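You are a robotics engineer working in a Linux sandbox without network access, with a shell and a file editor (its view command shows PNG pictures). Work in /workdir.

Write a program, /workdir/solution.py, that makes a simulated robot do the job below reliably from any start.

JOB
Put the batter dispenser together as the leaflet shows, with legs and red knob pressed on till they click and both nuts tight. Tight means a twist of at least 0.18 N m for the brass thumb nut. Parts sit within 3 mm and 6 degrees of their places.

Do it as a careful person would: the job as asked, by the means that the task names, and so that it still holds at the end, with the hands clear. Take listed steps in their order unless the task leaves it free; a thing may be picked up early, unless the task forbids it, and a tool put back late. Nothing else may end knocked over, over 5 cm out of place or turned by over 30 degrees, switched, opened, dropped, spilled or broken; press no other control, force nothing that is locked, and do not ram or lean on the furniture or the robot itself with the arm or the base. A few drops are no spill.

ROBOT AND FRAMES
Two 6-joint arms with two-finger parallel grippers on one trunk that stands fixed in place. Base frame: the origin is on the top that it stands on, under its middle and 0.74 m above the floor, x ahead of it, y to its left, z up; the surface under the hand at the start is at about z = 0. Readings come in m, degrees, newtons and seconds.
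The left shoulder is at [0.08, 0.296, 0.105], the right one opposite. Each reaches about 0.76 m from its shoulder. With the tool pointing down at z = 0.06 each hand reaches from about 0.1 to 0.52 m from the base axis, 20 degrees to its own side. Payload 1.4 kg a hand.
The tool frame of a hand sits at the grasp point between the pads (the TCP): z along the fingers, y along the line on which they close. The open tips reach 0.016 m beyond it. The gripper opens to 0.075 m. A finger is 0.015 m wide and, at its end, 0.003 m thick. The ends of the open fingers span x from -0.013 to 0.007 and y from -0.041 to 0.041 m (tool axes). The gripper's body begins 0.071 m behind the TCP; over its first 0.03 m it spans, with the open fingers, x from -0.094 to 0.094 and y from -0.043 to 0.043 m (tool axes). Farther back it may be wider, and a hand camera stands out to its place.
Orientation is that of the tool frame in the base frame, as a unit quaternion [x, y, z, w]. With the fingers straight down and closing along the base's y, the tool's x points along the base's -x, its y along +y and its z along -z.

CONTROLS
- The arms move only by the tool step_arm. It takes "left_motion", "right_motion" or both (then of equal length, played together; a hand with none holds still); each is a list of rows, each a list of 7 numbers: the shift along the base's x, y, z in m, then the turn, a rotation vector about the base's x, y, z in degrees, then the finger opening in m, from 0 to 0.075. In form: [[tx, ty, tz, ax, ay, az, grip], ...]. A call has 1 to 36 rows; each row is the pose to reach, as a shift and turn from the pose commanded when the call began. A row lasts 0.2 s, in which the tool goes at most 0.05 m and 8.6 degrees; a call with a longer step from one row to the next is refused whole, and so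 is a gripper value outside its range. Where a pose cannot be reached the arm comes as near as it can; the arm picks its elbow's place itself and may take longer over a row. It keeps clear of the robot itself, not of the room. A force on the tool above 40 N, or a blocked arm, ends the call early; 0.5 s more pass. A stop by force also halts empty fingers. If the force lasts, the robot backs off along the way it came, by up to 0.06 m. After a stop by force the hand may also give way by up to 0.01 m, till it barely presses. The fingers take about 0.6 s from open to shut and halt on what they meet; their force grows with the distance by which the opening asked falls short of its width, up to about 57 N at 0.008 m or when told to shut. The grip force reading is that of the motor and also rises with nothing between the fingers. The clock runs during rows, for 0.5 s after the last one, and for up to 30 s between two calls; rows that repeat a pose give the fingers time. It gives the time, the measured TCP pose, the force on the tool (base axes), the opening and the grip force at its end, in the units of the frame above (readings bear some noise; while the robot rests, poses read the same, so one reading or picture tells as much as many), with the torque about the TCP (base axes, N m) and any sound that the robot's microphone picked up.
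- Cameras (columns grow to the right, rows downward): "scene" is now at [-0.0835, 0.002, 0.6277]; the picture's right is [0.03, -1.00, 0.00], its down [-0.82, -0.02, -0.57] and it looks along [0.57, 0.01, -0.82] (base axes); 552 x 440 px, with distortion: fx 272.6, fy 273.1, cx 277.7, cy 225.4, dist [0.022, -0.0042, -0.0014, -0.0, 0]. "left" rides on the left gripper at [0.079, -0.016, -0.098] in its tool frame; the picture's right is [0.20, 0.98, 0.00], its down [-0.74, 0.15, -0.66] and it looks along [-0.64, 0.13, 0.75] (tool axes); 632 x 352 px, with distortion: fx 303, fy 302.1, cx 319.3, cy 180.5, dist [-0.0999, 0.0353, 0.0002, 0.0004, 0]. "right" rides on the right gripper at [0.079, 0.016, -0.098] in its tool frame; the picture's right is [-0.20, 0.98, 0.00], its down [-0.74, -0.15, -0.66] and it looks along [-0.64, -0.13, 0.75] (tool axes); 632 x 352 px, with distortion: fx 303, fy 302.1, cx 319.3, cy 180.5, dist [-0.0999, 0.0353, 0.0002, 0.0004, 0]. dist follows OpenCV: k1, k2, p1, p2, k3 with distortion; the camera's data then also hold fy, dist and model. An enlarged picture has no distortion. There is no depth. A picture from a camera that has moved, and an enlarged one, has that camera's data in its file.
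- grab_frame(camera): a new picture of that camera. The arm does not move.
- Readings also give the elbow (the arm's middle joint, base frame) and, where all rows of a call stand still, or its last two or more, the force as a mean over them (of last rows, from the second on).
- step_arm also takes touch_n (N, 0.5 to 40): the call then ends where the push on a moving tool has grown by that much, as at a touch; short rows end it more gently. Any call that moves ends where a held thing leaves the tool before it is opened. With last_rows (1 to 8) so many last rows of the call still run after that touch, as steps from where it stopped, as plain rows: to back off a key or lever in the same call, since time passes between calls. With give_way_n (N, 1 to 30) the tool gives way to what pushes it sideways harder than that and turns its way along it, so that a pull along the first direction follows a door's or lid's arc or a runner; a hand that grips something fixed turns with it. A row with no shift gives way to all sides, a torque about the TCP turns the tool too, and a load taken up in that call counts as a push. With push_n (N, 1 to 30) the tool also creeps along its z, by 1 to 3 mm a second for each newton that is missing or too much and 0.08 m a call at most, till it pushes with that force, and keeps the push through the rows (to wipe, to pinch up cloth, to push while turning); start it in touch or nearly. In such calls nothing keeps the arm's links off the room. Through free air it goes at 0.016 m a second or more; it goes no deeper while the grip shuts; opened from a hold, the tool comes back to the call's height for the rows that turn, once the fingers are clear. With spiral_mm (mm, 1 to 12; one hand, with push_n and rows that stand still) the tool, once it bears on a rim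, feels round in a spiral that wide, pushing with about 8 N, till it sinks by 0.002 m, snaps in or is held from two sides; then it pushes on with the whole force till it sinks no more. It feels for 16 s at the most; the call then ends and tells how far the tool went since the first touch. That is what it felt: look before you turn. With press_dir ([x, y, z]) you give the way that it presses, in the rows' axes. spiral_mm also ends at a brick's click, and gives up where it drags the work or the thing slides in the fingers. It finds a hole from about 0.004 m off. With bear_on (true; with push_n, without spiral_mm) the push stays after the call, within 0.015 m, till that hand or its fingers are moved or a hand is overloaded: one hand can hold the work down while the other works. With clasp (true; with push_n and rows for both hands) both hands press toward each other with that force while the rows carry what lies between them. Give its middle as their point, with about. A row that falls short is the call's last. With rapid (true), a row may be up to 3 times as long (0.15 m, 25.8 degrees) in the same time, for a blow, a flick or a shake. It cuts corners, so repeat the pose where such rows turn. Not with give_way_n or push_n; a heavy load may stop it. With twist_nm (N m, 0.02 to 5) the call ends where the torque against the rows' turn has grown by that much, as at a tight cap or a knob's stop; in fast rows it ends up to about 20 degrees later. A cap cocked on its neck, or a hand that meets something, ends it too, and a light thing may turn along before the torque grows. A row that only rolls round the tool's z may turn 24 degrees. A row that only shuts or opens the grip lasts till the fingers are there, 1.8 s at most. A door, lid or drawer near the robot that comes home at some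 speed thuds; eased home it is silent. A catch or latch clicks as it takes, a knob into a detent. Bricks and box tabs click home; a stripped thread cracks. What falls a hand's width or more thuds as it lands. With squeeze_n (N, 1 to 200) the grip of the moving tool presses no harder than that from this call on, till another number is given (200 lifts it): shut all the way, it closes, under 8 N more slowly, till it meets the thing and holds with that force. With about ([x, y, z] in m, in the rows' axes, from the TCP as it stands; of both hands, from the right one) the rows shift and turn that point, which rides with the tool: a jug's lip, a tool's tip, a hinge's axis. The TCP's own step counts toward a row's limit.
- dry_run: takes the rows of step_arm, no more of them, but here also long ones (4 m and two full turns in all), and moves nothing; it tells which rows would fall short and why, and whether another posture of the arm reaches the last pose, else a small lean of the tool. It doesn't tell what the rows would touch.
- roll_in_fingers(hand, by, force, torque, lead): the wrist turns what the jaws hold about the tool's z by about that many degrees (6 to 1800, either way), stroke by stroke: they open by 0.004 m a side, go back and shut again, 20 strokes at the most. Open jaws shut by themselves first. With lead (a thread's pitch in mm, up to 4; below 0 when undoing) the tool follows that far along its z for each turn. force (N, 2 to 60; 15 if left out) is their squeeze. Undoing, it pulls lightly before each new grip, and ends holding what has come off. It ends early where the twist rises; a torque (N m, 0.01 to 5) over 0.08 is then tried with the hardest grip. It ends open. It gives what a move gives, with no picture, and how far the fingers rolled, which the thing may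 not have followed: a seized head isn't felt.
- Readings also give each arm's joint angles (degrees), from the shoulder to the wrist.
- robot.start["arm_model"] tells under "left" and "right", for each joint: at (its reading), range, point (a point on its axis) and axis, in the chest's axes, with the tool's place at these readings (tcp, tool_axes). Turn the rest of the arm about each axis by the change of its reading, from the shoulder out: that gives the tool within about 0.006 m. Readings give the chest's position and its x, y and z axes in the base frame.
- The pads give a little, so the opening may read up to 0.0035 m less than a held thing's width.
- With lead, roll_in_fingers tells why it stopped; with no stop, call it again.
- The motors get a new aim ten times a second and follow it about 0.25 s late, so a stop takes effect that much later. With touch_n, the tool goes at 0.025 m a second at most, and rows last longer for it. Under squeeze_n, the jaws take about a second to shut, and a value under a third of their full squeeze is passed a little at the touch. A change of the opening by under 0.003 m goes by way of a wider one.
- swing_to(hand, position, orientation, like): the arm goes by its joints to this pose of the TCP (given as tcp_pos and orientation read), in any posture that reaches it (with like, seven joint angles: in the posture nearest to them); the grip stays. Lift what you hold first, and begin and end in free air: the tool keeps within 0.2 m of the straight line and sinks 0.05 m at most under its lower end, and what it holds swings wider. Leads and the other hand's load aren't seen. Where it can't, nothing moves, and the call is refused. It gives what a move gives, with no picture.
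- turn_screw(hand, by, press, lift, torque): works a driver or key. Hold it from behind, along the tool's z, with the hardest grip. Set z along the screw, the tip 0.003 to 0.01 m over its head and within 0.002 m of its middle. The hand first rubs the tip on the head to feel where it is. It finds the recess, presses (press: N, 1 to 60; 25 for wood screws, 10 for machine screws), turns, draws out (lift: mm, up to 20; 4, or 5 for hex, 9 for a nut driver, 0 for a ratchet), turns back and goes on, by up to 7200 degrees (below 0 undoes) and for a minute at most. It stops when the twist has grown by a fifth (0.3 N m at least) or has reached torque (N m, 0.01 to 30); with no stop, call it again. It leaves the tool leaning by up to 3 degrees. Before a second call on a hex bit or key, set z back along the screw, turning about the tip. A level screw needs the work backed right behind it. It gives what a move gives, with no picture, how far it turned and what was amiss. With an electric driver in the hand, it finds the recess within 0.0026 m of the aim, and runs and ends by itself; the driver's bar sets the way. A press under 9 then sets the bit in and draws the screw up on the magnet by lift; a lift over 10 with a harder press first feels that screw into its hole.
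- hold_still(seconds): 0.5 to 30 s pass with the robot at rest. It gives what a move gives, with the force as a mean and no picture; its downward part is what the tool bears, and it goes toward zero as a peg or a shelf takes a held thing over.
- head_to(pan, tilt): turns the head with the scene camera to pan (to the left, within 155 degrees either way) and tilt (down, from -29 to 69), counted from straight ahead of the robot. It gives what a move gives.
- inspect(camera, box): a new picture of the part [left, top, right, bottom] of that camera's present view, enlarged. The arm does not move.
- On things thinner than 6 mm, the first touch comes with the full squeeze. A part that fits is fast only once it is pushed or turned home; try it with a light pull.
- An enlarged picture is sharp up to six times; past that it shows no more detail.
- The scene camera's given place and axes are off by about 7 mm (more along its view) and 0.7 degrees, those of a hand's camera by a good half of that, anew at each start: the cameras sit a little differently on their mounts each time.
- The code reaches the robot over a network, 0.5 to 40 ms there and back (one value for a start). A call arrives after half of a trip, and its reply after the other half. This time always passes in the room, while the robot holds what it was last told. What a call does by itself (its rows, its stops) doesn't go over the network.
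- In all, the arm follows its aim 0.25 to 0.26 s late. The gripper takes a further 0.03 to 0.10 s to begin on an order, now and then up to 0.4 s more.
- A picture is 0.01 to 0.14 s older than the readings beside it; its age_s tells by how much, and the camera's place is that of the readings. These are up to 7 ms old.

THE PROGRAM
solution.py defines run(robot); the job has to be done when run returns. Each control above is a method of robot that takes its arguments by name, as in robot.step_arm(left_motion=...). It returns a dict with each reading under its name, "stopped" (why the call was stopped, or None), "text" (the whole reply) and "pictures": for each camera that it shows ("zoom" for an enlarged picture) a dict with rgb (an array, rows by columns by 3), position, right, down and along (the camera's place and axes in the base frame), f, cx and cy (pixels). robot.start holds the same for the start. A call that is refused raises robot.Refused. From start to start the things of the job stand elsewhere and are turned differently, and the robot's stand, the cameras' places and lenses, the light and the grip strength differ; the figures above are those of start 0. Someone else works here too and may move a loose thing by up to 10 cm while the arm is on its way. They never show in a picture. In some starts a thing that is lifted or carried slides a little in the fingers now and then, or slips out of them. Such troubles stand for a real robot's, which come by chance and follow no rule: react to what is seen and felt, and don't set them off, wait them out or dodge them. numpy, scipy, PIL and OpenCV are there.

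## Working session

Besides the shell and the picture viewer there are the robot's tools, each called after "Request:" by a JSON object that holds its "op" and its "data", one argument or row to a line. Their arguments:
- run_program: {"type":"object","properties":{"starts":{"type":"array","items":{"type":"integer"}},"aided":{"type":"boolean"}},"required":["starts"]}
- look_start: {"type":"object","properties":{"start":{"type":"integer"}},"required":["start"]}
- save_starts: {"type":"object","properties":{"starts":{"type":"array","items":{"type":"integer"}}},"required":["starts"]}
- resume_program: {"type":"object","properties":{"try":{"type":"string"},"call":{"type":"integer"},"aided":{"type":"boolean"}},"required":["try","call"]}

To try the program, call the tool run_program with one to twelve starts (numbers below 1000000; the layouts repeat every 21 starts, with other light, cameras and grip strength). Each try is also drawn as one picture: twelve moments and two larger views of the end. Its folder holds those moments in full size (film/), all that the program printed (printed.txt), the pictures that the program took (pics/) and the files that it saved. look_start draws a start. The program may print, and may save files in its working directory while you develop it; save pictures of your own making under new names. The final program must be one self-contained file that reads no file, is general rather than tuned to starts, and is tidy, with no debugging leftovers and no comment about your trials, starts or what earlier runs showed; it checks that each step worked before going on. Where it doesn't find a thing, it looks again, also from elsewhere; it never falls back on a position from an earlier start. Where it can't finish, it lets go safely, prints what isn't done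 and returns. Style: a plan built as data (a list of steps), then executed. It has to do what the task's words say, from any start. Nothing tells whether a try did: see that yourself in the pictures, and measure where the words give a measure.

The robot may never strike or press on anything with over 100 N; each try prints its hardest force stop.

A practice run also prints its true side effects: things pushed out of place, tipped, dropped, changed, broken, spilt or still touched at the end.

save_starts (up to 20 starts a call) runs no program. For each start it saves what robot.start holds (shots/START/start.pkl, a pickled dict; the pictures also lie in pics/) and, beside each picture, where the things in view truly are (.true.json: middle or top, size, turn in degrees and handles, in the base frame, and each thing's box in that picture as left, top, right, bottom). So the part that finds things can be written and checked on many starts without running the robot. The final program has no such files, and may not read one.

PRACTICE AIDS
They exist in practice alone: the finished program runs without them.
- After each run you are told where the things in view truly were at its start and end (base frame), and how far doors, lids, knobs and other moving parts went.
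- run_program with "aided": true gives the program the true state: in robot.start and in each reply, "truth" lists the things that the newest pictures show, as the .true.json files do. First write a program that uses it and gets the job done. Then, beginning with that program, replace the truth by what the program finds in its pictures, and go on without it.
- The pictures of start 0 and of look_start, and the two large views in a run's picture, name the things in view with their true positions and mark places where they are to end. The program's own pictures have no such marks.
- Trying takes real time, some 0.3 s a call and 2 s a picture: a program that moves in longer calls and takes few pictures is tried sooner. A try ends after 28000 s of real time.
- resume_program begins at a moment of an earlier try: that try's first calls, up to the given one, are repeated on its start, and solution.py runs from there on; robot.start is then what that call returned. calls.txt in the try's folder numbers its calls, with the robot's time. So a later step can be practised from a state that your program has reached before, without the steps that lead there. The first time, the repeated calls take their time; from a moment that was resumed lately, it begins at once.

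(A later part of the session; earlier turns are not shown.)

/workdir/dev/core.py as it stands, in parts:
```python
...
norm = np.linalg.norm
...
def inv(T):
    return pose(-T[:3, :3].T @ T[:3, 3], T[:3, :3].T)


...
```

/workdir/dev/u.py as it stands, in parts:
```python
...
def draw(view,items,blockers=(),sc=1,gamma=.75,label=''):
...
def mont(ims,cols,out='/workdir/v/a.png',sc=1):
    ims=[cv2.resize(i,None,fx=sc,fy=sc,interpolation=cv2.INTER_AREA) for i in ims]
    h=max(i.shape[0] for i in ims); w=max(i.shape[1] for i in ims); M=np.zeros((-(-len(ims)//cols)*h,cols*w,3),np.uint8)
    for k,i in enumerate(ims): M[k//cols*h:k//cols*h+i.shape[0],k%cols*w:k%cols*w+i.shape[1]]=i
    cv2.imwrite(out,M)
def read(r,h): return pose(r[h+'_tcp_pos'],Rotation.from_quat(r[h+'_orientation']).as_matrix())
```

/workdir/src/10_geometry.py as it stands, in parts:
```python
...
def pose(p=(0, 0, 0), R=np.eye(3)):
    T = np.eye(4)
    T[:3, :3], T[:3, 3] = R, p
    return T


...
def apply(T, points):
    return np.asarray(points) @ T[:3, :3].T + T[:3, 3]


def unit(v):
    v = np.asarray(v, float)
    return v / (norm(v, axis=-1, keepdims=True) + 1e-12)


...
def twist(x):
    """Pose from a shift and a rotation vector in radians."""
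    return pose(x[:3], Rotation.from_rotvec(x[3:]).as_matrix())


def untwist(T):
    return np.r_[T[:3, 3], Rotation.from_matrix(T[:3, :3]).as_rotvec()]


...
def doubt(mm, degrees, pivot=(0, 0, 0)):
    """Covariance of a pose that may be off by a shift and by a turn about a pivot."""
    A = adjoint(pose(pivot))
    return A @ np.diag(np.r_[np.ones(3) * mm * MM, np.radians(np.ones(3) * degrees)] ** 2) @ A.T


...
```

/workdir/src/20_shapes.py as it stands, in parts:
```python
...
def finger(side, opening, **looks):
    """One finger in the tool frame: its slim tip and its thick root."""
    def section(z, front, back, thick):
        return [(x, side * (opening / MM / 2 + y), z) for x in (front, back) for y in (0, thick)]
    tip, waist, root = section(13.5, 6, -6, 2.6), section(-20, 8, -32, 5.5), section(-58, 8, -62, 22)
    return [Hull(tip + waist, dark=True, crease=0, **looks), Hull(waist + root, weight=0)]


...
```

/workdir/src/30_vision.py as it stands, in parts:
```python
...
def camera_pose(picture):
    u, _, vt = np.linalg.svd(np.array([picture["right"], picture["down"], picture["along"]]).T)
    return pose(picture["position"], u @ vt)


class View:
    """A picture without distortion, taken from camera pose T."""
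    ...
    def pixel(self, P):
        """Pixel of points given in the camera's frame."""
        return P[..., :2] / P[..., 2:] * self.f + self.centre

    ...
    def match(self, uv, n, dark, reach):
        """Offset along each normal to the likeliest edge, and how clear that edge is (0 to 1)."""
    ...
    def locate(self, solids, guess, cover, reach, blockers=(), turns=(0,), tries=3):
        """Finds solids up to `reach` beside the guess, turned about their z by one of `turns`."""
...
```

```bash
cd /workdir && cat src/30_vision.py dev/u.py dev/x.py
```

```text
# ---------------------------------------------------------------- fitting shapes to pictures

FAINT_EDGE = 0.012
Sight = namedtuple("Sight", "T score info")


def camera_pose(picture):
    u, _, vt = np.linalg.svd(np.array([picture["right"], picture["down"], picture["along"]]).T)
    return pose(picture["position"], u @ vt)


class View:
    """A picture without distortion, taken from camera pose T."""

    def __init__(self, picture, T):
        self.rgb, self.T, self.f = picture["rgb"], T, picture["f"]
        self.centre = np.array([picture["cx"], picture["cy"]])
        self.size = np.array(self.rgb.shape[1::-1])
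        light = np.log(cv2.GaussianBlur(self.rgb.astype(np.float32), (0, 0), 0.9) + 25)
        r, g, b = cv2.split(cv2.GaussianBlur(light, (0, 0), 0.8))
        planes = np.dstack([light @ np.float32([0.3, 0.5, 0.2]), 1.5 * (r - b), 1.5 * (r + b - 2 * g)])
        self.gx, self.gy = cv2.Sobel(planes, -1, 1, 0, scale=1 / 8), cv2.Sobel(planes, -1, 0, 1, scale=1 / 8)
        self.field = None

    def pixel(self, P):
        """Pixel of points given in the camera's frame."""
        return P[..., :2] / P[..., 2:] * self.f + self.centre

    def outline(self, solids, T, blockers=(), gap=5):
        """Edge points, in their own frame, that solids at pose T show in this view."""
        eye = apply(inv(T), self.T[:3, 3])
        step = max(gap * min(norm(eye - s.centre) for s in solids) / self.f, 0.4 * MM)
        e = joined([s.edges(eye, step) for s in solids if s.weight])
        P = apply(inv(self.T) @ T, e.point)
        uv = self.pixel(P)
        seen = (e.weight > 0) & (P[:, 2] > 0.02) & (uv > 3).all(1) & (uv < self.size - 4).all(1)
        lifted = e.point + 0.2 * MM * e.outward
        for s in solids:
            seen[seen] = ~s.hides(lifted[seen], eye)
        lifted = apply(T, lifted)
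        for s in blockers:
            seen[seen] = ~s.hides(lifted[seen], self.T[:3, 3])
        return Edges(*(a[seen] for a in e))

    def project(self, e, T):
        """Pixels of edge points, their outward normals, and how a twist of T moves them along those."""
        C = inv(self.T) @ T
        P = apply(C, e.point)
        uv = self.pixel(P)
        t = unit(self.pixel(apply(C, e.point + 1e-4 * e.along)) - uv)
        n = np.c_[t[:, 1], -t[:, 0]]
        n[((self.pixel(apply(C, e.point + 1e-4 * e.outward)) - uv) * n).sum(1) < 0] *= -1
        g = np.c_[n, -(n * P[:, :2]).sum(1) / P[:, 2]] * self.f / P[:, 2:] @ C[:3, :3]
        return uv, n, np.c_[g, np.cross(e.point, g)]

    def match(self, uv, n, dark, reach):
        """Offset along each normal to the likeliest edge, and how clear that edge is (0 to 1)."""
        k = np.arange(-reach - 1, reach + 1.01, 0.5)
        at = (uv[:, None] + k[:, None] * n[:, None]).astype(np.float32)
        gx, gy = (cv2.remap(g, at[..., 0], at[..., 1], cv2.INTER_LINEAR) for g in (self.gx, self.gy))
        across, along = gx * n[:, None, :1] + gy * n[:, None, 1:], gy * n[:, None, :1] - gx * n[:, None, 1:]
        a, b = (across ** 2).sum(2), (along ** 2).sum(2)
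        clear = np.clip((a - 3 * b) / (a + b + FAINT_EDGE ** 2), 0, 1)
        clear[dark[:, None] * across[..., 0] < 0] *= 0.1
        m = np.sqrt(a)
        peak = (m[:, 1:-1] >= m[:, :-2]) & (m[:, 1:-1] > m[:, 2:])
        merit = peak * (clear * m ** 0.35 * np.exp(-0.5 * (k / reach) ** 2))[:, 1:-1]
        i, j = np.arange(len(uv)), merit.argmax(1) + 1
        left, middle, right = m[i, j - 1], m[i, j], m[i, j + 1]
        fine = np.clip(0.25 * (left - right) / (left - 2 * middle + right - 1e-9), -0.25, 0.25)
        return k[j] + fine, clear[i, j] * (merit.max(1) > 0)

    def slide(self, e, T, reach, count):
        """The best places for an outline that slides over the picture, as (merit, pose)."""
        if self.field is None:
            xx, yy, xy = (self.gx ** 2).sum(2), (self.gy ** 2).sum(2), (self.gx * self.gy).sum(2)
            total = xx + yy + (1.5 * FAINT_EDGE) ** 2
            field = np.dstack([(xx - yy) / total, 2 * xy / total, self.gx[..., 0] / total ** 0.5,
                               self.gy[..., 0] / total ** 0.5])
            self.field = cv2.GaussianBlur(field, (0, 0), 2)[::2, ::2]
        uv, n, _ = self.project(e, T)
        c = apply(inv(self.T) @ T, e.point.mean(0))
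        r = int(reach * self.f / c[2] / 2) + 1
        field = cv2.copyMakeBorder(self.field, r, r + 1, r, r + 1, cv2.BORDER_CONSTANT)
        wanted = np.c_[n[:, 0] ** 2 - n[:, 1] ** 2, 2 * n[:, 0] * n[:, 1], n * e.dark[:, None]]
        wanted *= (e.weight / (1 + 0.5 * e.dark) / e.weight.sum())[:, None]
        merit = np.zeros((2 * r + 1, 2 * r + 1), np.float32)
        for (u, v), w in zip(np.round(uv / 2).astype(int), wanted.astype(np.float32)):
            merit += field[v:v + 2 * r + 1, u:u + 2 * r + 1] @ w
        peaks = np.argwhere(merit >= cv2.dilate(merit, np.ones((7, 7), np.uint8)))
        for v, u in sorted(peaks, key=lambda p: -merit[p[0], p[1]])[:count]:
            to = c + np.array([u - r, v - r, 0]) * 2 * c[2] / self.f
            yield merit[v, u], self.T @ pose(R=align(c, to)) @ inv(self.T) @ T

    def refine(self, solids, T, guess, cover, blockers=()):
        """Pulls the pose T onto the picture's edges, held by the prior (guess, cover)."""
        prior = np.linalg.inv(cover)
        for reach in (7, 5, 4, 3, 2, 2):
            e = self.outline(solids, T, blockers)
            if len(e.point) < 12:
                return Sight(guess, 0.0, np.zeros((6, 6)))
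            uv, n, J = self.project(e, T)
            d, clear = self.match(uv, n, e.dark, reach)
            x, off = np.zeros(6), untwist(inv(guess) @ T)
            for scale in (reach, reach / 2, reach / 4, reach / 4):
                w = clear * e.weight / (1 + ((d - J @ x) / scale) ** 2) ** 2 / (4 * max(scale, 0.7) ** 2)
                info = J.T @ (J * w[:, None])
                x = np.linalg.solve(info + prior, J.T @ (w * d) - prior @ off)
            T = T @ twist(x)
        slop = max(1.0, 0.2 * MM * self.f / norm(apply(T, e.point.mean(0)) - self.T[:3, 3]))
        return Sight(T, np.average(clear * np.exp(-0.5 * ((d - J @ x) / slop) ** 2), weights=e.weight), info)

    def locate(self, solids, guess, cover, reach, blockers=(), turns=(0,), tries=3):
        """Finds solids up to `reach` beside the guess, turned about their z by one of `turns`."""
        places = []
        for turn in turns:
            T = guess @ pose(R=rz(turn))
            e = self.outline(solids, T, blockers, gap=7)
            if len(e.point) >= 12:
                places += [(merit, start, T) for merit, start in self.slide(e, T, reach, tries)]
        places.sort(key=lambda p: -p[0])
        sights = [self.refine(solids, start, T, cover, blockers) for _, start, T in places[:tries]]
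        return max(sights, key=lambda s: s.score, default=Sight(guess, 0.0, np.zeros((6, 6))))


def blurred(info, cover):
    """Information that is left once noise of the given covariance is added."""
    return info @ np.linalg.inv(np.eye(6) + cover @ info)


def fuse(guess, cover, sights):
    """The pose that agrees best with a prior and with several sights."""
    terms = [Sight(guess, 1.0, np.linalg.inv(cover))] + list(sights)
    T = guess
    for _ in range(4):
        pull = sum(s.info @ untwist(inv(s.T) @ T) for s in terms)
        T = T @ twist(-np.linalg.solve(sum(s.info for s in terms), pull))
    return T


import sys,pickle,json,glob,time
sys.path.insert(0,'/workdir/dev')
from core import *
np.set_printoptions(precision=2,suppress=True,linewidth=170)
def draw(view,items,blockers=(),sc=1,gamma=.75,label=''):
    im=cv2.resize((255*(view.rgb[...,::-1]/255)**gamma).astype(np.uint8),None,fx=sc,fy=sc,interpolation=cv2.INTER_CUBIC)
    for model,T in items:
        e=view.outline(model,T,blockers)
        if not len(e.point): continue
        uv,n,_=view.project(e,T); d,q=view.match(uv,n,e.dark,2)
        for p,a,b in zip((uv+.5)*sc-.5,d,q):
            x,y=int(round(p[0])),int(round(p[1])); im[y:y+2,x:x+2]=(0,255,0) if b>.3 and abs(a)<1.2 else (0,0,255)
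    cv2.putText(im,label,(3,16),0,.55,(0,255,255),1)
    return im
def mont(ims,cols,out='/workdir/v/a.png',sc=1):
    ims=[cv2.resize(i,None,fx=sc,fy=sc,interpolation=cv2.INTER_AREA) for i in ims]
    h=max(i.shape[0] for i in ims); w=max(i.shape[1] for i in ims); M=np.zeros((-(-len(ims)//cols)*h,cols*w,3),np.uint8)
    for k,i in enumerate(ims): M[k//cols*h:k//cols*h+i.shape[0],k%cols*w:k%cols*w+i.shape[1]]=i
    cv2.imwrite(out,M)
def read(r,h): return pose(r[h+'_tcp_pos'],Rotation.from_quat(r[h+'_orientation']).as_matrix())
import pickle
from k import *
class X:
    def __init__(s,robot): s.robot=robot; s.r=robot.start; s.log=[]; s.grip={'left':.075,'right':.075}
    def T(s,h): return read(s.r,h)
    def go(s,h,T,grip=None,step=0.03,ang=7,via=None,**kw):
        if grip is not None: s.grip[h]=grip
        for _ in range(4):
            A=s.T(h); dp=T[:3,3]-A[:3,3]; dr=rv(T[:3,:3]@A[:3,:3].T)
            n=int(max(np.linalg.norm(dp)/step,np.linalg.norm(dr)/ang))+1
            rows=[[*map(float,dp*i/n),*map(float,dr*i/n),s.grip[h]] for i in range(1,n+1)]
            if n<36: rows.append(rows[-1])
            s.r=s.robot.step_arm(**{h+'_motion':rows[:36]},**kw)
            if n<=36 or s.r['stopped']: break
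        s.note(); return s.r
    def note(s):
        known=('stops so far','stopped','text','time_s','pictures','truth','head pan, tilt','chest position','chest axes')
        ex={k:v for k,v in s.r.items() if k not in known and not k.startswith(('left_','right_')) and 'joints allow' not in k}
        if ex or s.r['stopped']: print('   note',s.r['stopped'],ex)
    def swing(s,h,T):
        q=ik(SIDE[h],T)
        s.r=s.robot.swing_to(hand=h,position=[float(v) for v in T[:3,3]],orientation=[float(v) for v in Rot.from_matrix(T[:3,:3]).as_quat()],like=[float(v) for v in toread(SIDE[h],q)]); s.note()
    def snap(s,cam,box=None,tag=''):
        if box is None: box=[0,0,552,440] if cam=='scene' else [0,0,632,352]
        r=s.robot.inspect(camera=cam,box=[int(b) for b in box]); p=r['pictures']['zoom']
        s.log.append(dict(cam=cam,tag=tag,pic=p,read={k:v for k,v in s.r.items() if k not in('pictures','text')},truth=r.get('truth'))); return p
    def save(s): pickle.dump(s.log,open('log.pkl','wb'))
CAM={'left':np.array([.0794,-.0165,-.098]),'right':np.array([.0794,.0165,-.098])}
def look(h,P,az,tilt,D,roll=0,ang=28):
    R=rz(az)@ry(180-tilt)@rz(roll); d=np.array([-np.sin(np.radians(ang)),0.1*SIDE[h],np.cos(np.radians(ang))])
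    return pose(np.array(P)-R@(CAM[h]+D*d),R)
ERR={'left':(np.array([-.2,.3,-.5,-5.2,1.3,0]),np.array([-.0205,.002,0])),'right':(np.array([-.5,1,-.5,1.7,1,3.5]),np.zeros(3))}
def cmd(h,T):
    dq,P=ERR[h]; T=T.copy(); T[:3,3]-=P; return fk(SIDE[h],ik(SIDE[h],T)-dq)
def true(h,T):
    dq,P=ERR[h]; T=fk(SIDE[h],ik(SIDE[h],T)+dq); T[:3,3]+=P; return T
def camof(h):
    s=SIDE[h]; R=np.array([[.2027*s,-.7377,-.644],[.9792,.1526*s,.133*s],[0.0012*s,-.6577,.7532]]); u,_,vt=np.linalg.svd(R); return pose(CAM[h],u@vt)
def boxat(x,h,P,size):
    c=inv(true(h,x.T(h))@camof(h))@[*P,1]; u,v=c[:2]/c[2]*303+[319,180]; hh=min(max(size*303/c[2]/2,30),175); w=hh*632/352
    u=np.clip(u,w,632-w); v=np.clip(v,hh,352-hh); return [u-w,v-hh,u+w,v+hh]
```

```bash
cd /workdir && ls v runs/007_start16 runs/007_start16/pics runs/008_start0 runs/008_start0/pics runs/003_start1/pics shots/16 shots/16/pics; cat tools/*.py; cat solution.py; cat shots/16/pics/000_scene.true.json | head -60
```

```text
runs/003_start1/pics:
000_left.json
000_left.png
000_right.json
000_right.png
000_scene.json
000_scene.png
001_zoom.json
001_zoom.png
002_zoom.json
002_zoom.png
003_zoom.json
003_zoom.png
004_zoom.json
004_zoom.png
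005_zoom.json
005_zoom.png
006_zoom.json
006_zoom.png
007_zoom.json
007_zoom.png
008_zoom.json
008_zoom.png
009_zoom.json
009_zoom.png
010_zoom.json
010_zoom.png

runs/007_start16:
calls.txt
film
film.png
log.pkl
pics
printed.txt
solution.py

runs/007_start16/pics:
000_left.json
000_left.png
000_right.json
000_right.png
000_scene.json
000_scene.png
005_zoom.json
005_zoom.png
009_zoom.json
009_zoom.png
012_zoom.json
012_zoom.png
016_zoom.json
016_zoom.png
024_zoom.json
024_zoom.png
028_zoom.json
028_zoom.png
046_scene.json
046_scene.png
047_zoom.json
047_zoom.png
048_zoom.json
048_zoom.png
051_scene.json
051_scene.png
052_zoom.json
052_zoom.png
053_zoom.json
053_zoom.png
070_scene.json
070_scene.png
071_zoom.json
071_zoom.png
072_zoom.json
072_zoom.png
075_scene.json
075_scene.png
076_zoom.json
076_zoom.png
077_zoom.json
077_zoom.png
095_scene.json
095_scene.png
096_zoom.json
096_zoom.png
097_zoom.json
097_zoom.png
100_scene.json
100_scene.png
101_zoom.json
101_zoom.png
102_zoom.json
102_zoom.png
105_zoom.json
105_zoom.png
109_scene.json
109_scene.png
110_zoom.json
110_zoom.png
111_zoom.json
111_zoom.png
112_zoom.json
112_zoom.png

runs/008_start0:
calls.txt
film
film.png
log.pkl
pics
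printed.txt
solution.py

runs/008_start0/pics:
000_left.json
000_left.png
000_right.json
000_right.png
000_scene.json
000_scene.png
006_zoom.json
006_zoom.png
010_zoom.json
010_zoom.png
013_zoom.json
013_zoom.png
018_zoom.json
018_zoom.png
021_zoom.json
021_zoom.png
025_zoom.json
025_zoom.png

shots/16:
pics
start.pkl

shots/16/pics:
000_left.json
000_left.png
000_left.true.json
000_right.json
000_right.png
000_right.true.json
000_scene.json
000_scene.png
000_scene.true.json

v:
a.png
b.png
base.pkl
err.pkl
import sys,cv2,numpy as np
# mont.py out cols scale files...
out,cols,sc=sys.argv[1],int(sys.argv[2]),float(sys.argv[3])
ims=[]
for f in sys.argv[4:]:
    im=cv2.imread(f); im=cv2.resize(im,None,fx=sc,fy=sc,interpolation=cv2.INTER_AREA if sc<1 else cv2.INTER_CUBIC)
    cv2.putText(im,f.split('/')[-1][:-4],(3,12),0,0.4,(0,255,255),1); ims.append(im)
h=max(i.shape[0] for i in ims); w=max(i.shape[1] for i in ims)
rows=-(-len(ims)//cols); M=np.zeros((rows*h,cols*w,3),np.uint8)
for k,i in enumerate(ims): M[k//cols*h:k//cols*h+i.shape[0],k%cols*w:k%cols*w+i.shape[1]]=i
cv2.imwrite(out,M)
import sys,glob; sys.path.insert(0,'/workdir/dev')
from ba import *
d=sorted(glob.glob('/workdir/runs/'+sys.argv[1]+'*'))[-1]; L=pickle.load(open(d+'/log.pkl','rb')); tags=sys.argv[4:]
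ims=[]
for i,l in enumerate(L):
    if l['tag'] in tags or str(i) in tags or not tags:
        im=l['pic']['rgb'][...,::-1].copy(); im=(255*(im/255)**.75).astype(np.uint8); cv2.putText(im,f"{i} {l['tag']}",(3,16),0,.6,(0,255,255),1); ims.append(im)
mont(ims,int(sys.argv[2]),'/workdir/v/a.png',float(sys.argv[3]))
import sys; sys.path.insert(0,'/workdir/dev')
from x import *
def run(robot):
    x=X(robot)
    for h in SIDE: x.go(h,pose([0,0,.04])@x.T(h))
    for h in SIDE:
        x.swing(h,tool([.2,.27*SIDE[h],.22],-60*SIDE[h],10) if 0 else tool([.25,.2*SIDE[h],.22],-35*SIDE[h],22))
        for g in (.075,.045,.016):
            x.go(h,x.T(h),grip=g); x.r=robot.hold_still(seconds=.5); x.snap(h,[200,90,440,224],tag='fing')
    x.save()
{"time_s": 0.0, "things": [{"name": "dispenser base", "centre": [0.272, 0.068, 0.012], "size": [0.172, 0.164, 0.024], "yaw": 4.0, "tilt": 0, "foot_top_z": [0.0, 0.024], "box": [245, 250, 307, 308]}, {"name": "drip cup", "centre": [0.344, 0.543, 0.018], "size": [0.054, 0.054, 0.036], "yaw": -35.0, "tilt": 0, "foot_top_z": [0.0, 0.036]}, {"name": "carrier ring", "centre": [0.246, 0.305, 0.014], "size": [0.15, 0.143, 0.028], "yaw": -60.0, "tilt": 0, "foot_top_z": [0.0, 0.028], "box": [168, 255, 222, 301]}, {"name": "batter funnel", "centre": [0.421, -0.244, 0.07], "size": [0.207, 0.142, 0.134], "yaw": -90.0, "tilt": 0, "foot_top_z": [0.003, 0.137], "box": [354, 198, 432, 246]}, {"name": "valve plunger", "centre": [0.433, 0.221, 0.078], "size": [0.02, 0.02, 0.148], "yaw": -88.0, "tilt": 0, "foot_top_z": [0.004, 0.152], "box": [229, 195, 240, 227]}, {"name": "guide bar", "centre": [0.361, -0.078, 0.005], "size": [0.142, 0.02, 0.01], "yaw": 167.0, "tilt": 0, "foot_top_z": [0.0, 0.01], "box": [320, 237, 338, 279]}, {"name": "dispenser leg", "centre":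 [0.428, 0.365, 0.075], "size": [0.012, 0.012, 0.13], "yaw": -88.0, "tilt": 0, "foot_top_z": [0.01, 0.14], "box": [187, 212, 195, 224]}, {"name": "dispenser leg", "centre": [0.43, 0.317, 0.075], "size": [0.012, 0.012, 0.13], "yaw": -88.0, "tilt": 0, "foot_top_z": [0.01, 0.14], "box": [198, 195, 209, 225]}, {"name": "dispenser leg", "centre": [0.431, 0.269, 0.075], "size": [0.012, 0.012, 0.13], "yaw": -88.0, "tilt": 0, "foot_top_z": [0.01, 0.14], "box": [218, 209, 224, 225]}, {"name": "brass thumb nut", "centre": [0.26, -0.158, 0.007], "size": [0.026, 0.026, 0.013], "yaw": -146.0, "tilt": 0, "foot_top_z": [0.0, 0.013], "box": [355, 285, 366, 296]}, {"name": "brass thumb nut", "centre": [0.281, -0.413, 0.007], "size": [0.026, 0.026, 0.013], "yaw": 140.0, "tilt": 0, "foot_top_z": [0.0, 0.013], "box": [453, 289, 463, 300]}, {"name": "red plunger knob", "centre": [0.501, -0.012, 0.013], "size": [0.03, 0.03, 0.025], "yaw": 92.0, "tilt": 0, "foot_top_z": [0.0, 0.025], "box": [305, 214, 315, 223]}, {"name": "drying block", "centre": [0.431, 0.293, 0.011], "size": [0.2, 0.056, 0.022], "yaw": -88.0, "tilt": 0, "foot_top_z": [0.0, 0.022], "box": [182, 216, 247, 237]}, {"name": "funnel rest", "centre": [0.421, -0.199, 0.038], "size": [0.128, 0.128, 0.075], "yaw": -80.0, "tilt": 0, "foot_top_z": [0.0, 0.075], "box": [348, 228, 394, 263]}, {"name": "dispenser leaflet", "centre": [0.579, 0.35, 0.133], "size": [0.42, 0.193, 0.265], "yaw": -90.0, "tilt": 0, "foot_top_z": [0.0, 0.265], "box": [135, 115, 272, 221]}]}
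```

Request:
{"op": "look_start", "data": {
  "start": 16
}}

```text
time_s: 0.0
left_tcp_pos: [0.3965, 0.297, 0.1212]
left_orientation: [-0.001, 1.0, -0.002, -0.011]
left_wrist_force: [1.4, -0.4, -0.2]
left_ft_torque: [0.0, -0.02, 0.01]
left_gripper_width: 0.075
left_grasp_force: 0.1
left_joint angles: [0.4, 25.7, 0.0, 74.1, 81.5, 89.8, 0.5]
left_elbow: [0.194, 0.299, 0.343]
right_tcp_pos: [0.3991, -0.2968, 0.1215]
right_orientation: [-0.009, 1.0, 0.003, -0.01]
right_wrist_force: [-0.4, 0.0, 0.6]
right_ft_torque: [0.0, -0.02, 0.0]
right_gripper_width: 0.075
right_grasp_force: 0.1
right_joint angles: [0.4, 26.2, 0.0, 73.3, 81.8, 89.6, -0.6]
right_elbow: [0.1971, -0.2991, 0.3422]
chest position: [-0.0, 0.0001, 0.1051]
chest axes: [[1.0, 0.0, 0.0], [0.0, 1.0, 0.0], [0.0, 0.0, 1.0]]
head pan, tilt: [7.2, 48.9]
pictures: runs/009_start16/pics/000_scene.png, runs/009_start16/pics/000_right.png, runs/009_start16/pics/000_left.png
```

View /workdir/runs/009_start16/pics/000_scene.png

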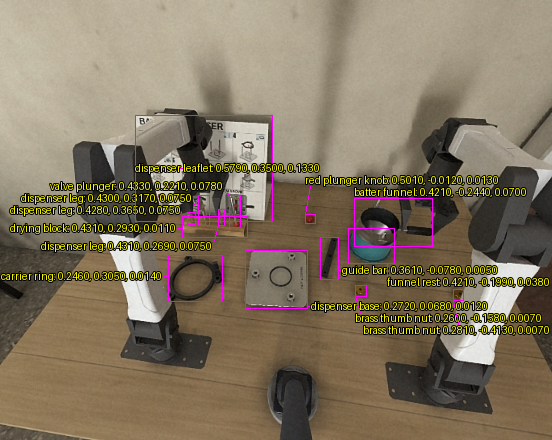

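View /workdir/runs/007_start16/film.png

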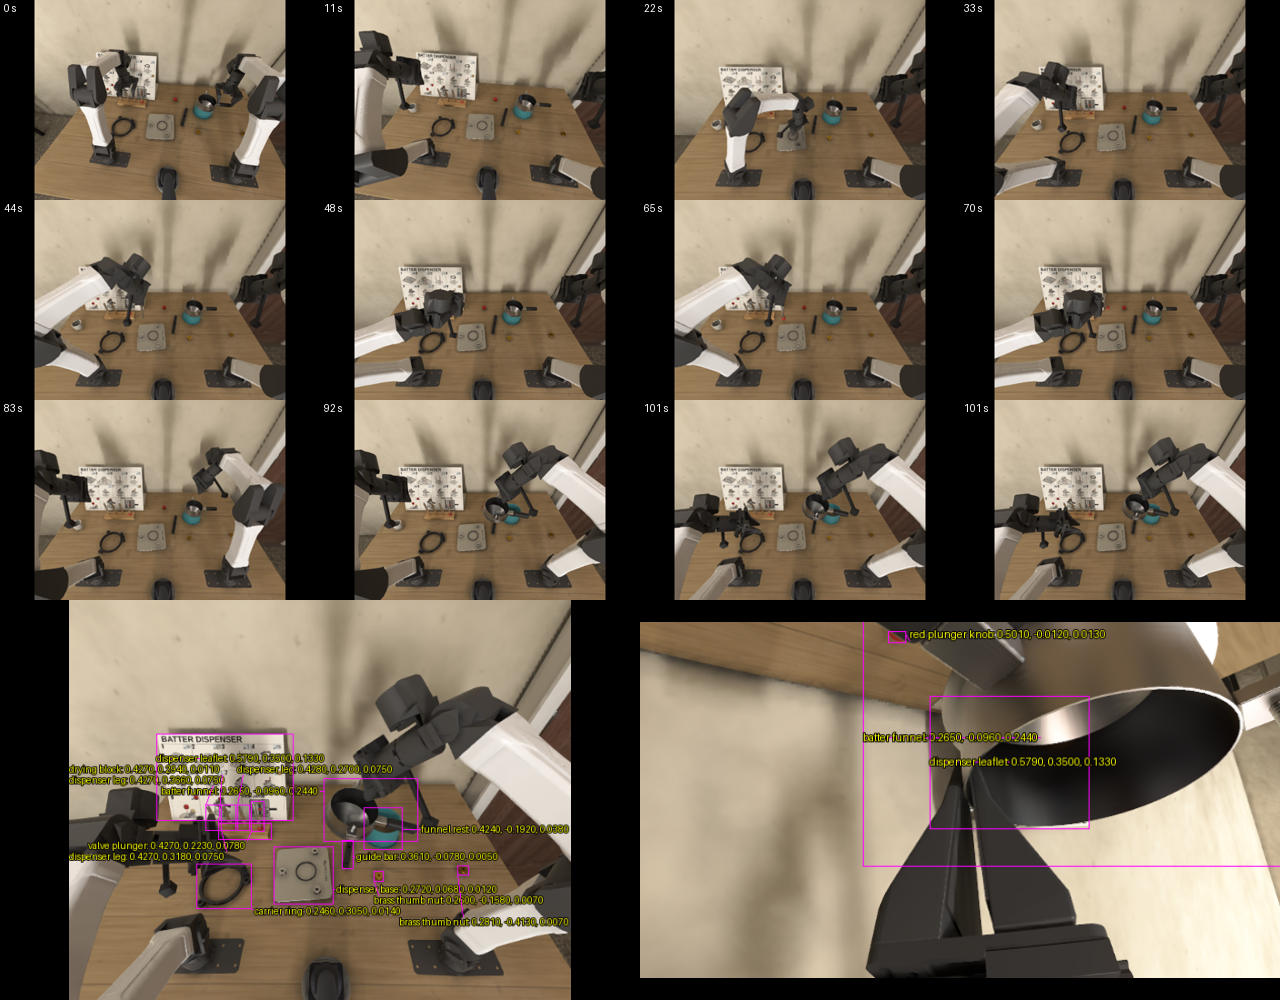

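```bash
cd /workdir && cat > dev/t1.py <<'E'
from u import *
ims=[]
for s in (0,4):
    L=pickle.load(open(f'/workdir/runs/008_start{s}/log.pkl','rb'))
    for l in L:
        h=l['cam']; side=1 if h=='left' else -1
        Tt=read(l['read'],h); C=inv(Tt)@camera_pose(l['pic'])
        v=View(l['pic'],C); o=l['read'][h+'_gripper_width']
        m=finger(1,o)+finger(-1,o)
        ims.append(draw(v,[(m,pose())],label=f'{s} {h} {o}'))
        print(h,o,untwist(C)*1000,l['pic']['f'],l['pic']['rgb'].shape)
mont(ims,3,sc=.8)
E
cd dev && python3 t1.py
```

```text
left 0.0751 [  78.22  -16.8   -98.42 -600.11 -488.59 1305.6 ] 774.3 (351, 632, 3)
left 0.0451 [  78.15  -16.97  -98.16 -601.13 -488.35 1306.36] 774.3 (351, 632, 3)
left 0.0159 [  78.32  -16.84  -98.66 -600.84 -488.11 1305.52] 774.3 (351, 632, 3)
right 0.0751 [  80.12   15.96  -97.71 -516.57 -633.12 1690.73] 774.3 (351, 632, 3)
right 0.0451 [  79.91   16.08  -97.52 -516.56 -633.66 1691.49] 774.3 (351, 632, 3)
right 0.0159 [  79.99   16.14  -97.55 -516.29 -634.07 1691.88] 774.3 (351, 632, 3)
left 0.075 [  78.09  -16.3   -98.27 -599.77 -489.34 1303.26] 774.3 (351, 632, 3)
left 0.045 [  78.14  -16.31  -98.28 -599.84 -488.8  1302.85] 774.3 (351, 632, 3)
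left 0.016 [  78.09  -16.09  -98.48 -599.28 -489.05 1303.95] 774.3 (351, 632, 3)
right 0.075 [  79.24   15.32  -97.23 -515.81 -632.05 1688.63] 774.3 (351, 632, 3)
right 0.045 [  78.91   15.55  -97.13 -513.51 -632.84 1689.97] 774.3 (351, 632, 3)
right 0.016 [  78.95   15.67  -97.38 -512.88 -633.04 1689.93] 774.3 (351, 632, 3)
```

View /workdir/v/a.png

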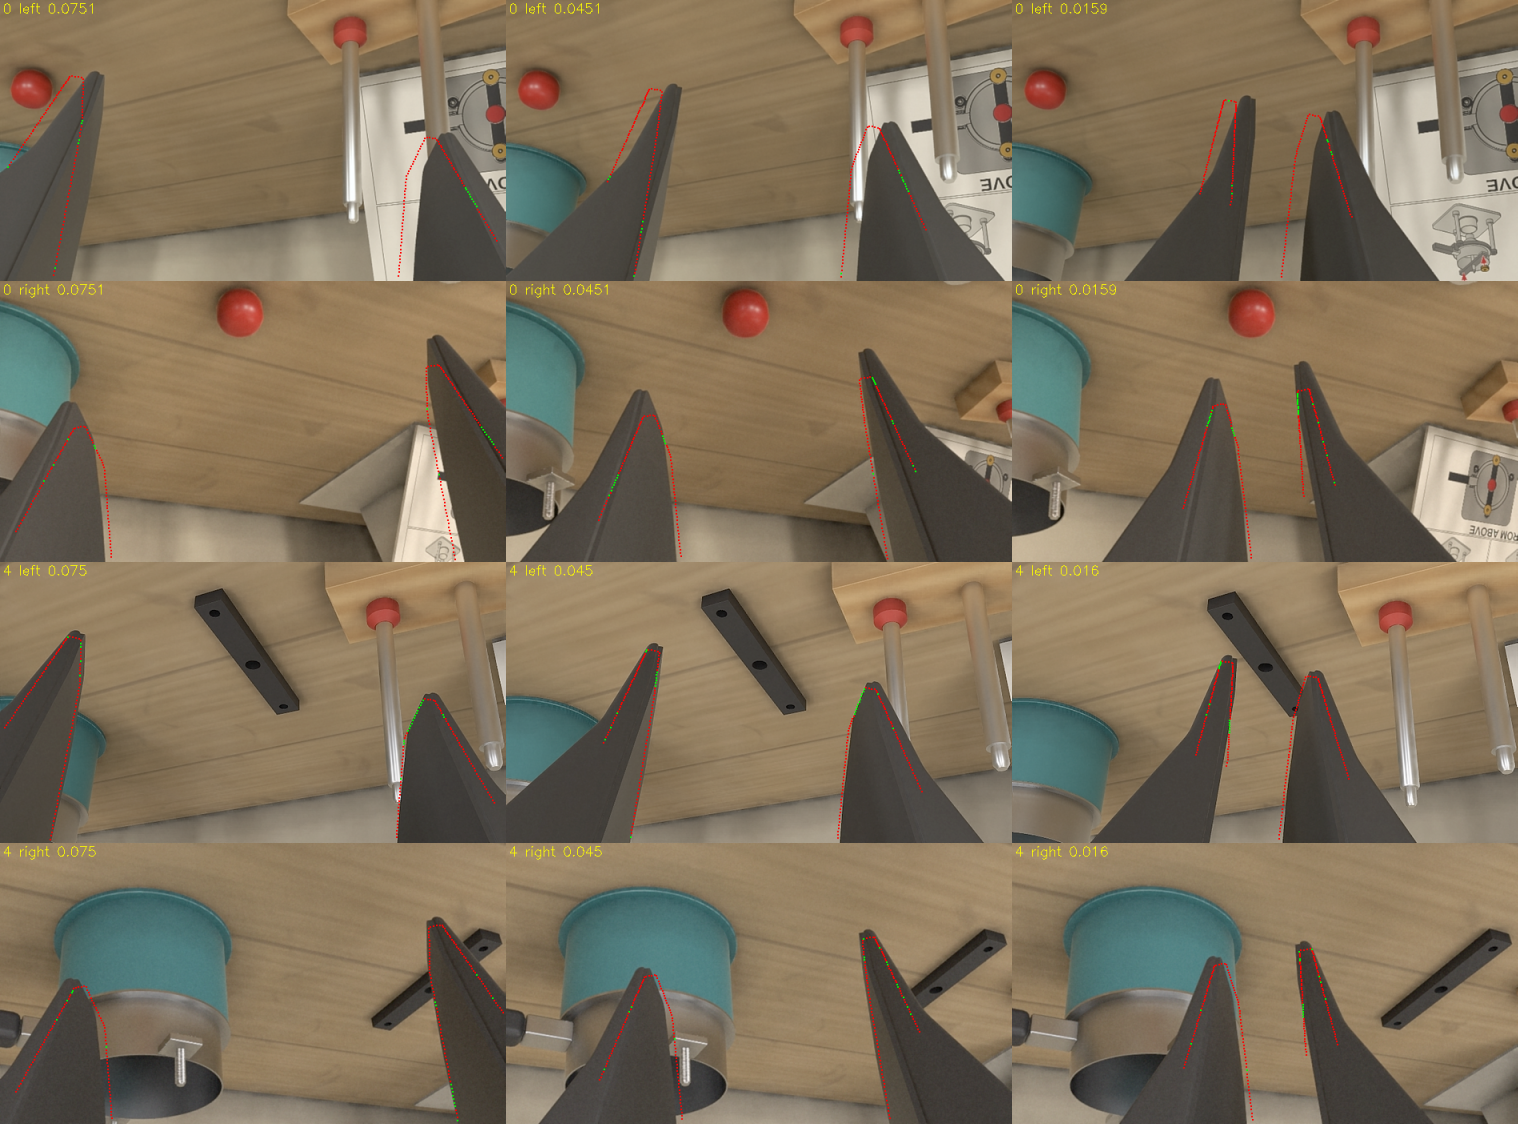

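```bash
cd /workdir/dev && cat > t1.py <<'E'
from u import *
ims=[]
for s,i in ((4,0),(0,5)):
    l=pickle.load(open(f'/workdir/runs/008_start{s}/log.pkl','rb'))[i]
    im=l['pic']['rgb'][...,::-1]
    ims.append(cv2.resize((255*np.clip(im/170,0,1)**.7).astype(np.uint8),None,fx=2,fy=2,interpolation=cv2.INTER_CUBIC))
mont(ims,1)
E
python3 t1.py
```

```text
(no output)
```

View /workdir/v/a.png

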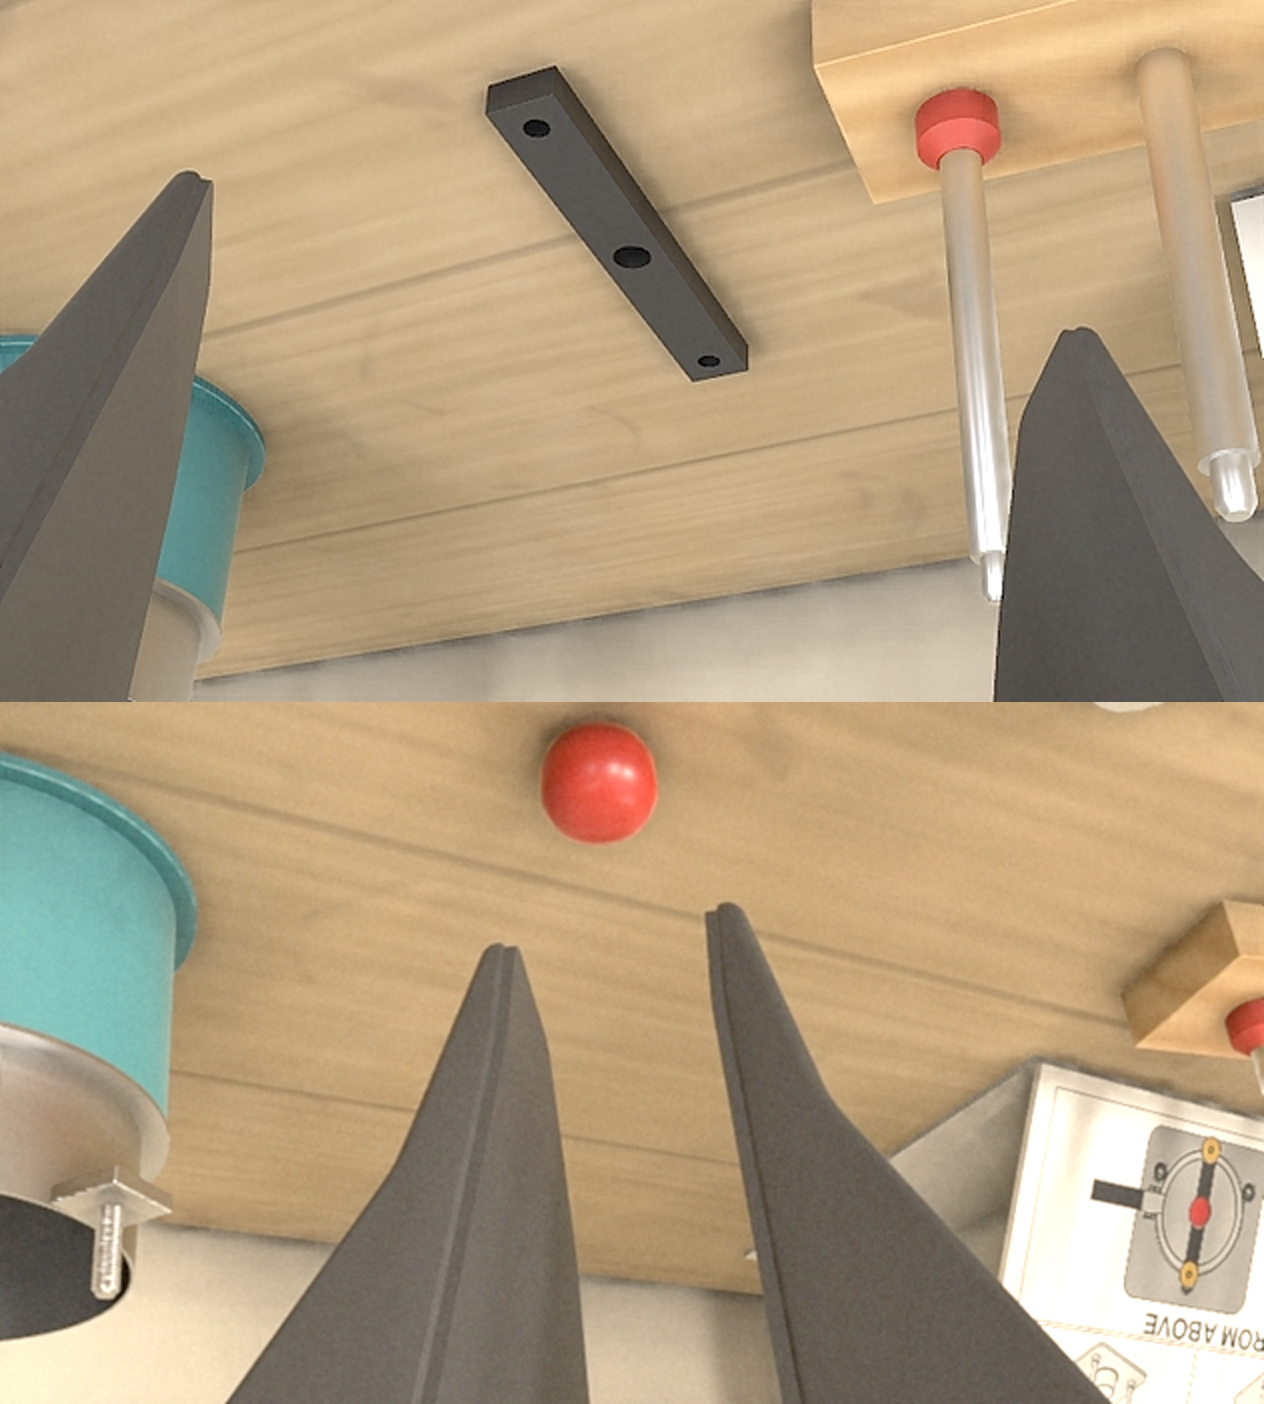

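```bash
cd /workdir/dev && cat > fitfinger.py <<'E'
from u import *
from scipy.optimize import least_squares
def camof(s):
    R=np.array([[.2027*s,-.7377,-.644],[.9792,.1526*s,.133*s],[0.0012*s,-.6577,.7532]]); u,_,vt=np.linalg.svd(R); return pose([.079,-.0163*s,-.098],u@vt)
cams=[];obs=[]
for d in sorted(glob.glob('/workdir/runs/008*'))+['/workdir/runs/006_start16']:
    L=[l for l in pickle.load(open(d+'/log.pkl','rb')) if l['tag'].startswith('fing')]
    for h in ('left','right'):
        ls=[l for l in L if l['cam']==h]
        if not ls: continue
        C=inv(read(ls[0]['read'],h))@camera_pose(ls[0]['pic']); cams.append((h,C))
        for l in ls: obs.append((len(cams)-1,View(l['pic'],C),l['read'][h+'_gripper_width']))
print(len(cams),len(obs))
# A B C D E F G
V0=np.array([[6.5,0,14],[-6,0,14],[-42,0,-35],[8,0,-35],[6.5,3,15],[8,6,-15],[8,14,-35]],float)
free=np.ones((7,3),bool); free[:4,1]=False; free[[2,3,6],2]=False
def verts(p): V=V0.copy(); V[free]+=p; return V
def world(V,s,o): return np.c_[V[:,0],s*(V[:,1]+o*500),V[:,2]]*1e-3
def cam(k,m): return cams[k][1]@twist(m[k]*np.r_[[1e-3]*3,[np.pi/180]*3])
p=np.zeros(free.sum()); m=np.zeros((len(cams),6))
# coarse: slide
for k in range(len(cams)):
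    _,v,o=[x for x in obs if x[0]==k][0]
    s=v.locate(finger(1,o)+finger(-1,o),pose(),doubt(3,.5,cams[k][1][:3,3]),.008)
    m[k]=untwist(inv(cams[k][1])@inv(s.T)@cams[k][1])/np.r_[[1e-3]*3,[np.pi/180]*3]
for reach in (14,10,7,5,4,3,2,2):
    M=[];V=verts(p)
    for k,v,o in obs:
        C=cam(k,m)
        for s in (1,-1):
            W=world(V,s,o); inner=(C[1,3]-W[0,1])*s<0
            E=[(4,5,1),(5,6,1),(0,4,0)]+([(0,1,0),(1,2,0)] if inner else [(0,3,0)])
            uv=v.pixel(apply(inv(C),W)); mid=uv[[0,3,5,6]].mean(0)
            for i,j,_ in E:
                n=int(norm(uv[i]-uv[j])/4)+1; t=(np.arange(n)+.5)/n
                P=v.pixel(apply(inv(C),W[i]+t[:,None]*(W[j]-W[i])))
                d=unit(uv[j]-uv[i]); nn=np.array([d[1],-d[0]]); nn*=np.sign(nn@(P.mean(0)-mid))
                ok=(P>reach+3).all(1)&(P<v.size-reach-3).all(1)
                if not ok.any(): continue
                P,t=P[ok],t[ok]; off,q=v.match(P,np.tile(nn,(len(P),1)),np.ones(len(P)),reach)
                M.append((k,v,o,s,i,j,t,P+off[:,None]*nn,nn,q))
    def res(x):
        V=verts(x[:len(p)]); mm=x[len(p):].reshape(-1,6); Cs=[inv(cam(k,mm)) for k in range(len(cams))]; r=[]
        for k,v,o,s,i,j,t,Q,nn,q in M:
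            W=world(V,s,o); e=(v.pixel(apply(Cs[k],W[i]+t[:,None]*(W[j]-W[i])))-Q)@nn
            r.append(q*e/np.sqrt(1+(e/(reach/3))**2)/3)
        return np.r_[np.concatenate(r),x[:len(p)]/5,(mm/[2,2,2,.3,.3,.3]).ravel()]
    x=least_squares(res,np.r_[p,m.ravel()],max_nfev=4).x; p=x[:len(p)]; m=x[len(p):].reshape(-1,6)
    print(reach,np.median(abs(res(x)))*3)
print(verts(p)); print(m); print(m.mean(0),m.std(0))
for k,(h,C) in enumerate(cams):
    N=camof(1 if h=='left' else -1); sc=np.r_[[1e-3]*3,[np.pi/180]*3]
    print(h,untwist(inv(N)@C)/sc,untwist(inv(N)@cam(k,m))/sc)
E
time python3 fitfinger.py
```

```text
10 32
14 0.34124627998508217
10 0.3106021565223872
7 0.28288168102969324
5 0.2587701773583677
4 0.23938937623044837
3 0.21501594572683147
2 0.17811391029295287
2 0.1734865396285565
[[  6.27   0.    14.3 ]
 [ -4.38   0.    14.23]
 [-46.14   0.   -35.  ]
 [  6.69   0.   -35.  ]
 [  6.76   2.7   15.17]
 [  6.83   7.66 -12.81]
 [  6.78  16.97 -35.  ]]
[[-4.29 -0.45 -1.49 -0.16  0.1   0.14]
 [ 0.8   3.35  4.13 -0.27 -0.01 -0.08]
 [-0.15  0.04 -0.78 -0.07 -0.19  0.09]
 [ 0.69 -0.45  2.03 -0.25  0.1  -0.29]
 [ 0.46  2.1  -2.79  0.16 -0.02  0.12]
 [-1.54 -1.32 -1.39  0.22  0.36  0.04]
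 [ 2.93 -0.41 -2.97  0.07  0.08  0.28]
 [-4.91 -0.67  1.73  0.03 -0.19 -0.23]
 [ 1.63 -2.55  1.09  0.17 -0.04 -0.21]
 [-2.69  1.7  -0.01 -0.05 -0.11 -0.06]]
[-0.71  0.13 -0.04 -0.01  0.01 -0.02] [2.44 1.66 2.16 0.16 0.15 0.18]
left [-0.65  0.77  0.12  0.04  0.    0.11] [-4.94  0.31 -1.37 -0.11  0.1   0.25]
right [-0.56 -0.97 -0.46  0.01 -0.02  0.07] [ 0.23  2.39  3.68 -0.26 -0.03 -0.01]
left [-0.18  0.85  0.38  0.02  0.01 -0.02] [-0.33  0.89 -0.4  -0.05 -0.18  0.06]
right [-1.01 -0.53  0.56  0.06  0.03 -0.06] [-0.32 -0.98  2.58 -0.18  0.13 -0.34]
left [-0.18  0.14 -0.38 -0.04 -0.08  0.02] [ 0.27  2.23 -3.17  0.13 -0.1   0.14]
right [ 0.93 -0.61  0.29  0.08 -0.12  0.  ] [-0.61 -1.94 -1.1   0.3   0.23  0.05]
left [ 0.09  0.51 -0.21  0.12  0.15 -0.01] [ 3.01  0.11 -3.18  0.19  0.23  0.27]
right [ 1.24  0.02  1.16  0.2  -0.09  0.02] [-3.67 -0.65  2.88  0.23 -0.27 -0.22]
left [-0.03  0.79  0.02  0.03  0.12 -0.02] [ 1.6  -1.76  1.11  0.2   0.07 -0.23]
right [ 0.84 -1.08  0.05  0.04 -0.02 -0.06] [-1.85  0.63  0.04 -0.   -0.13 -0.13]
real	0m31.472s
user	0m36.102s
sys	0m0.589s
```

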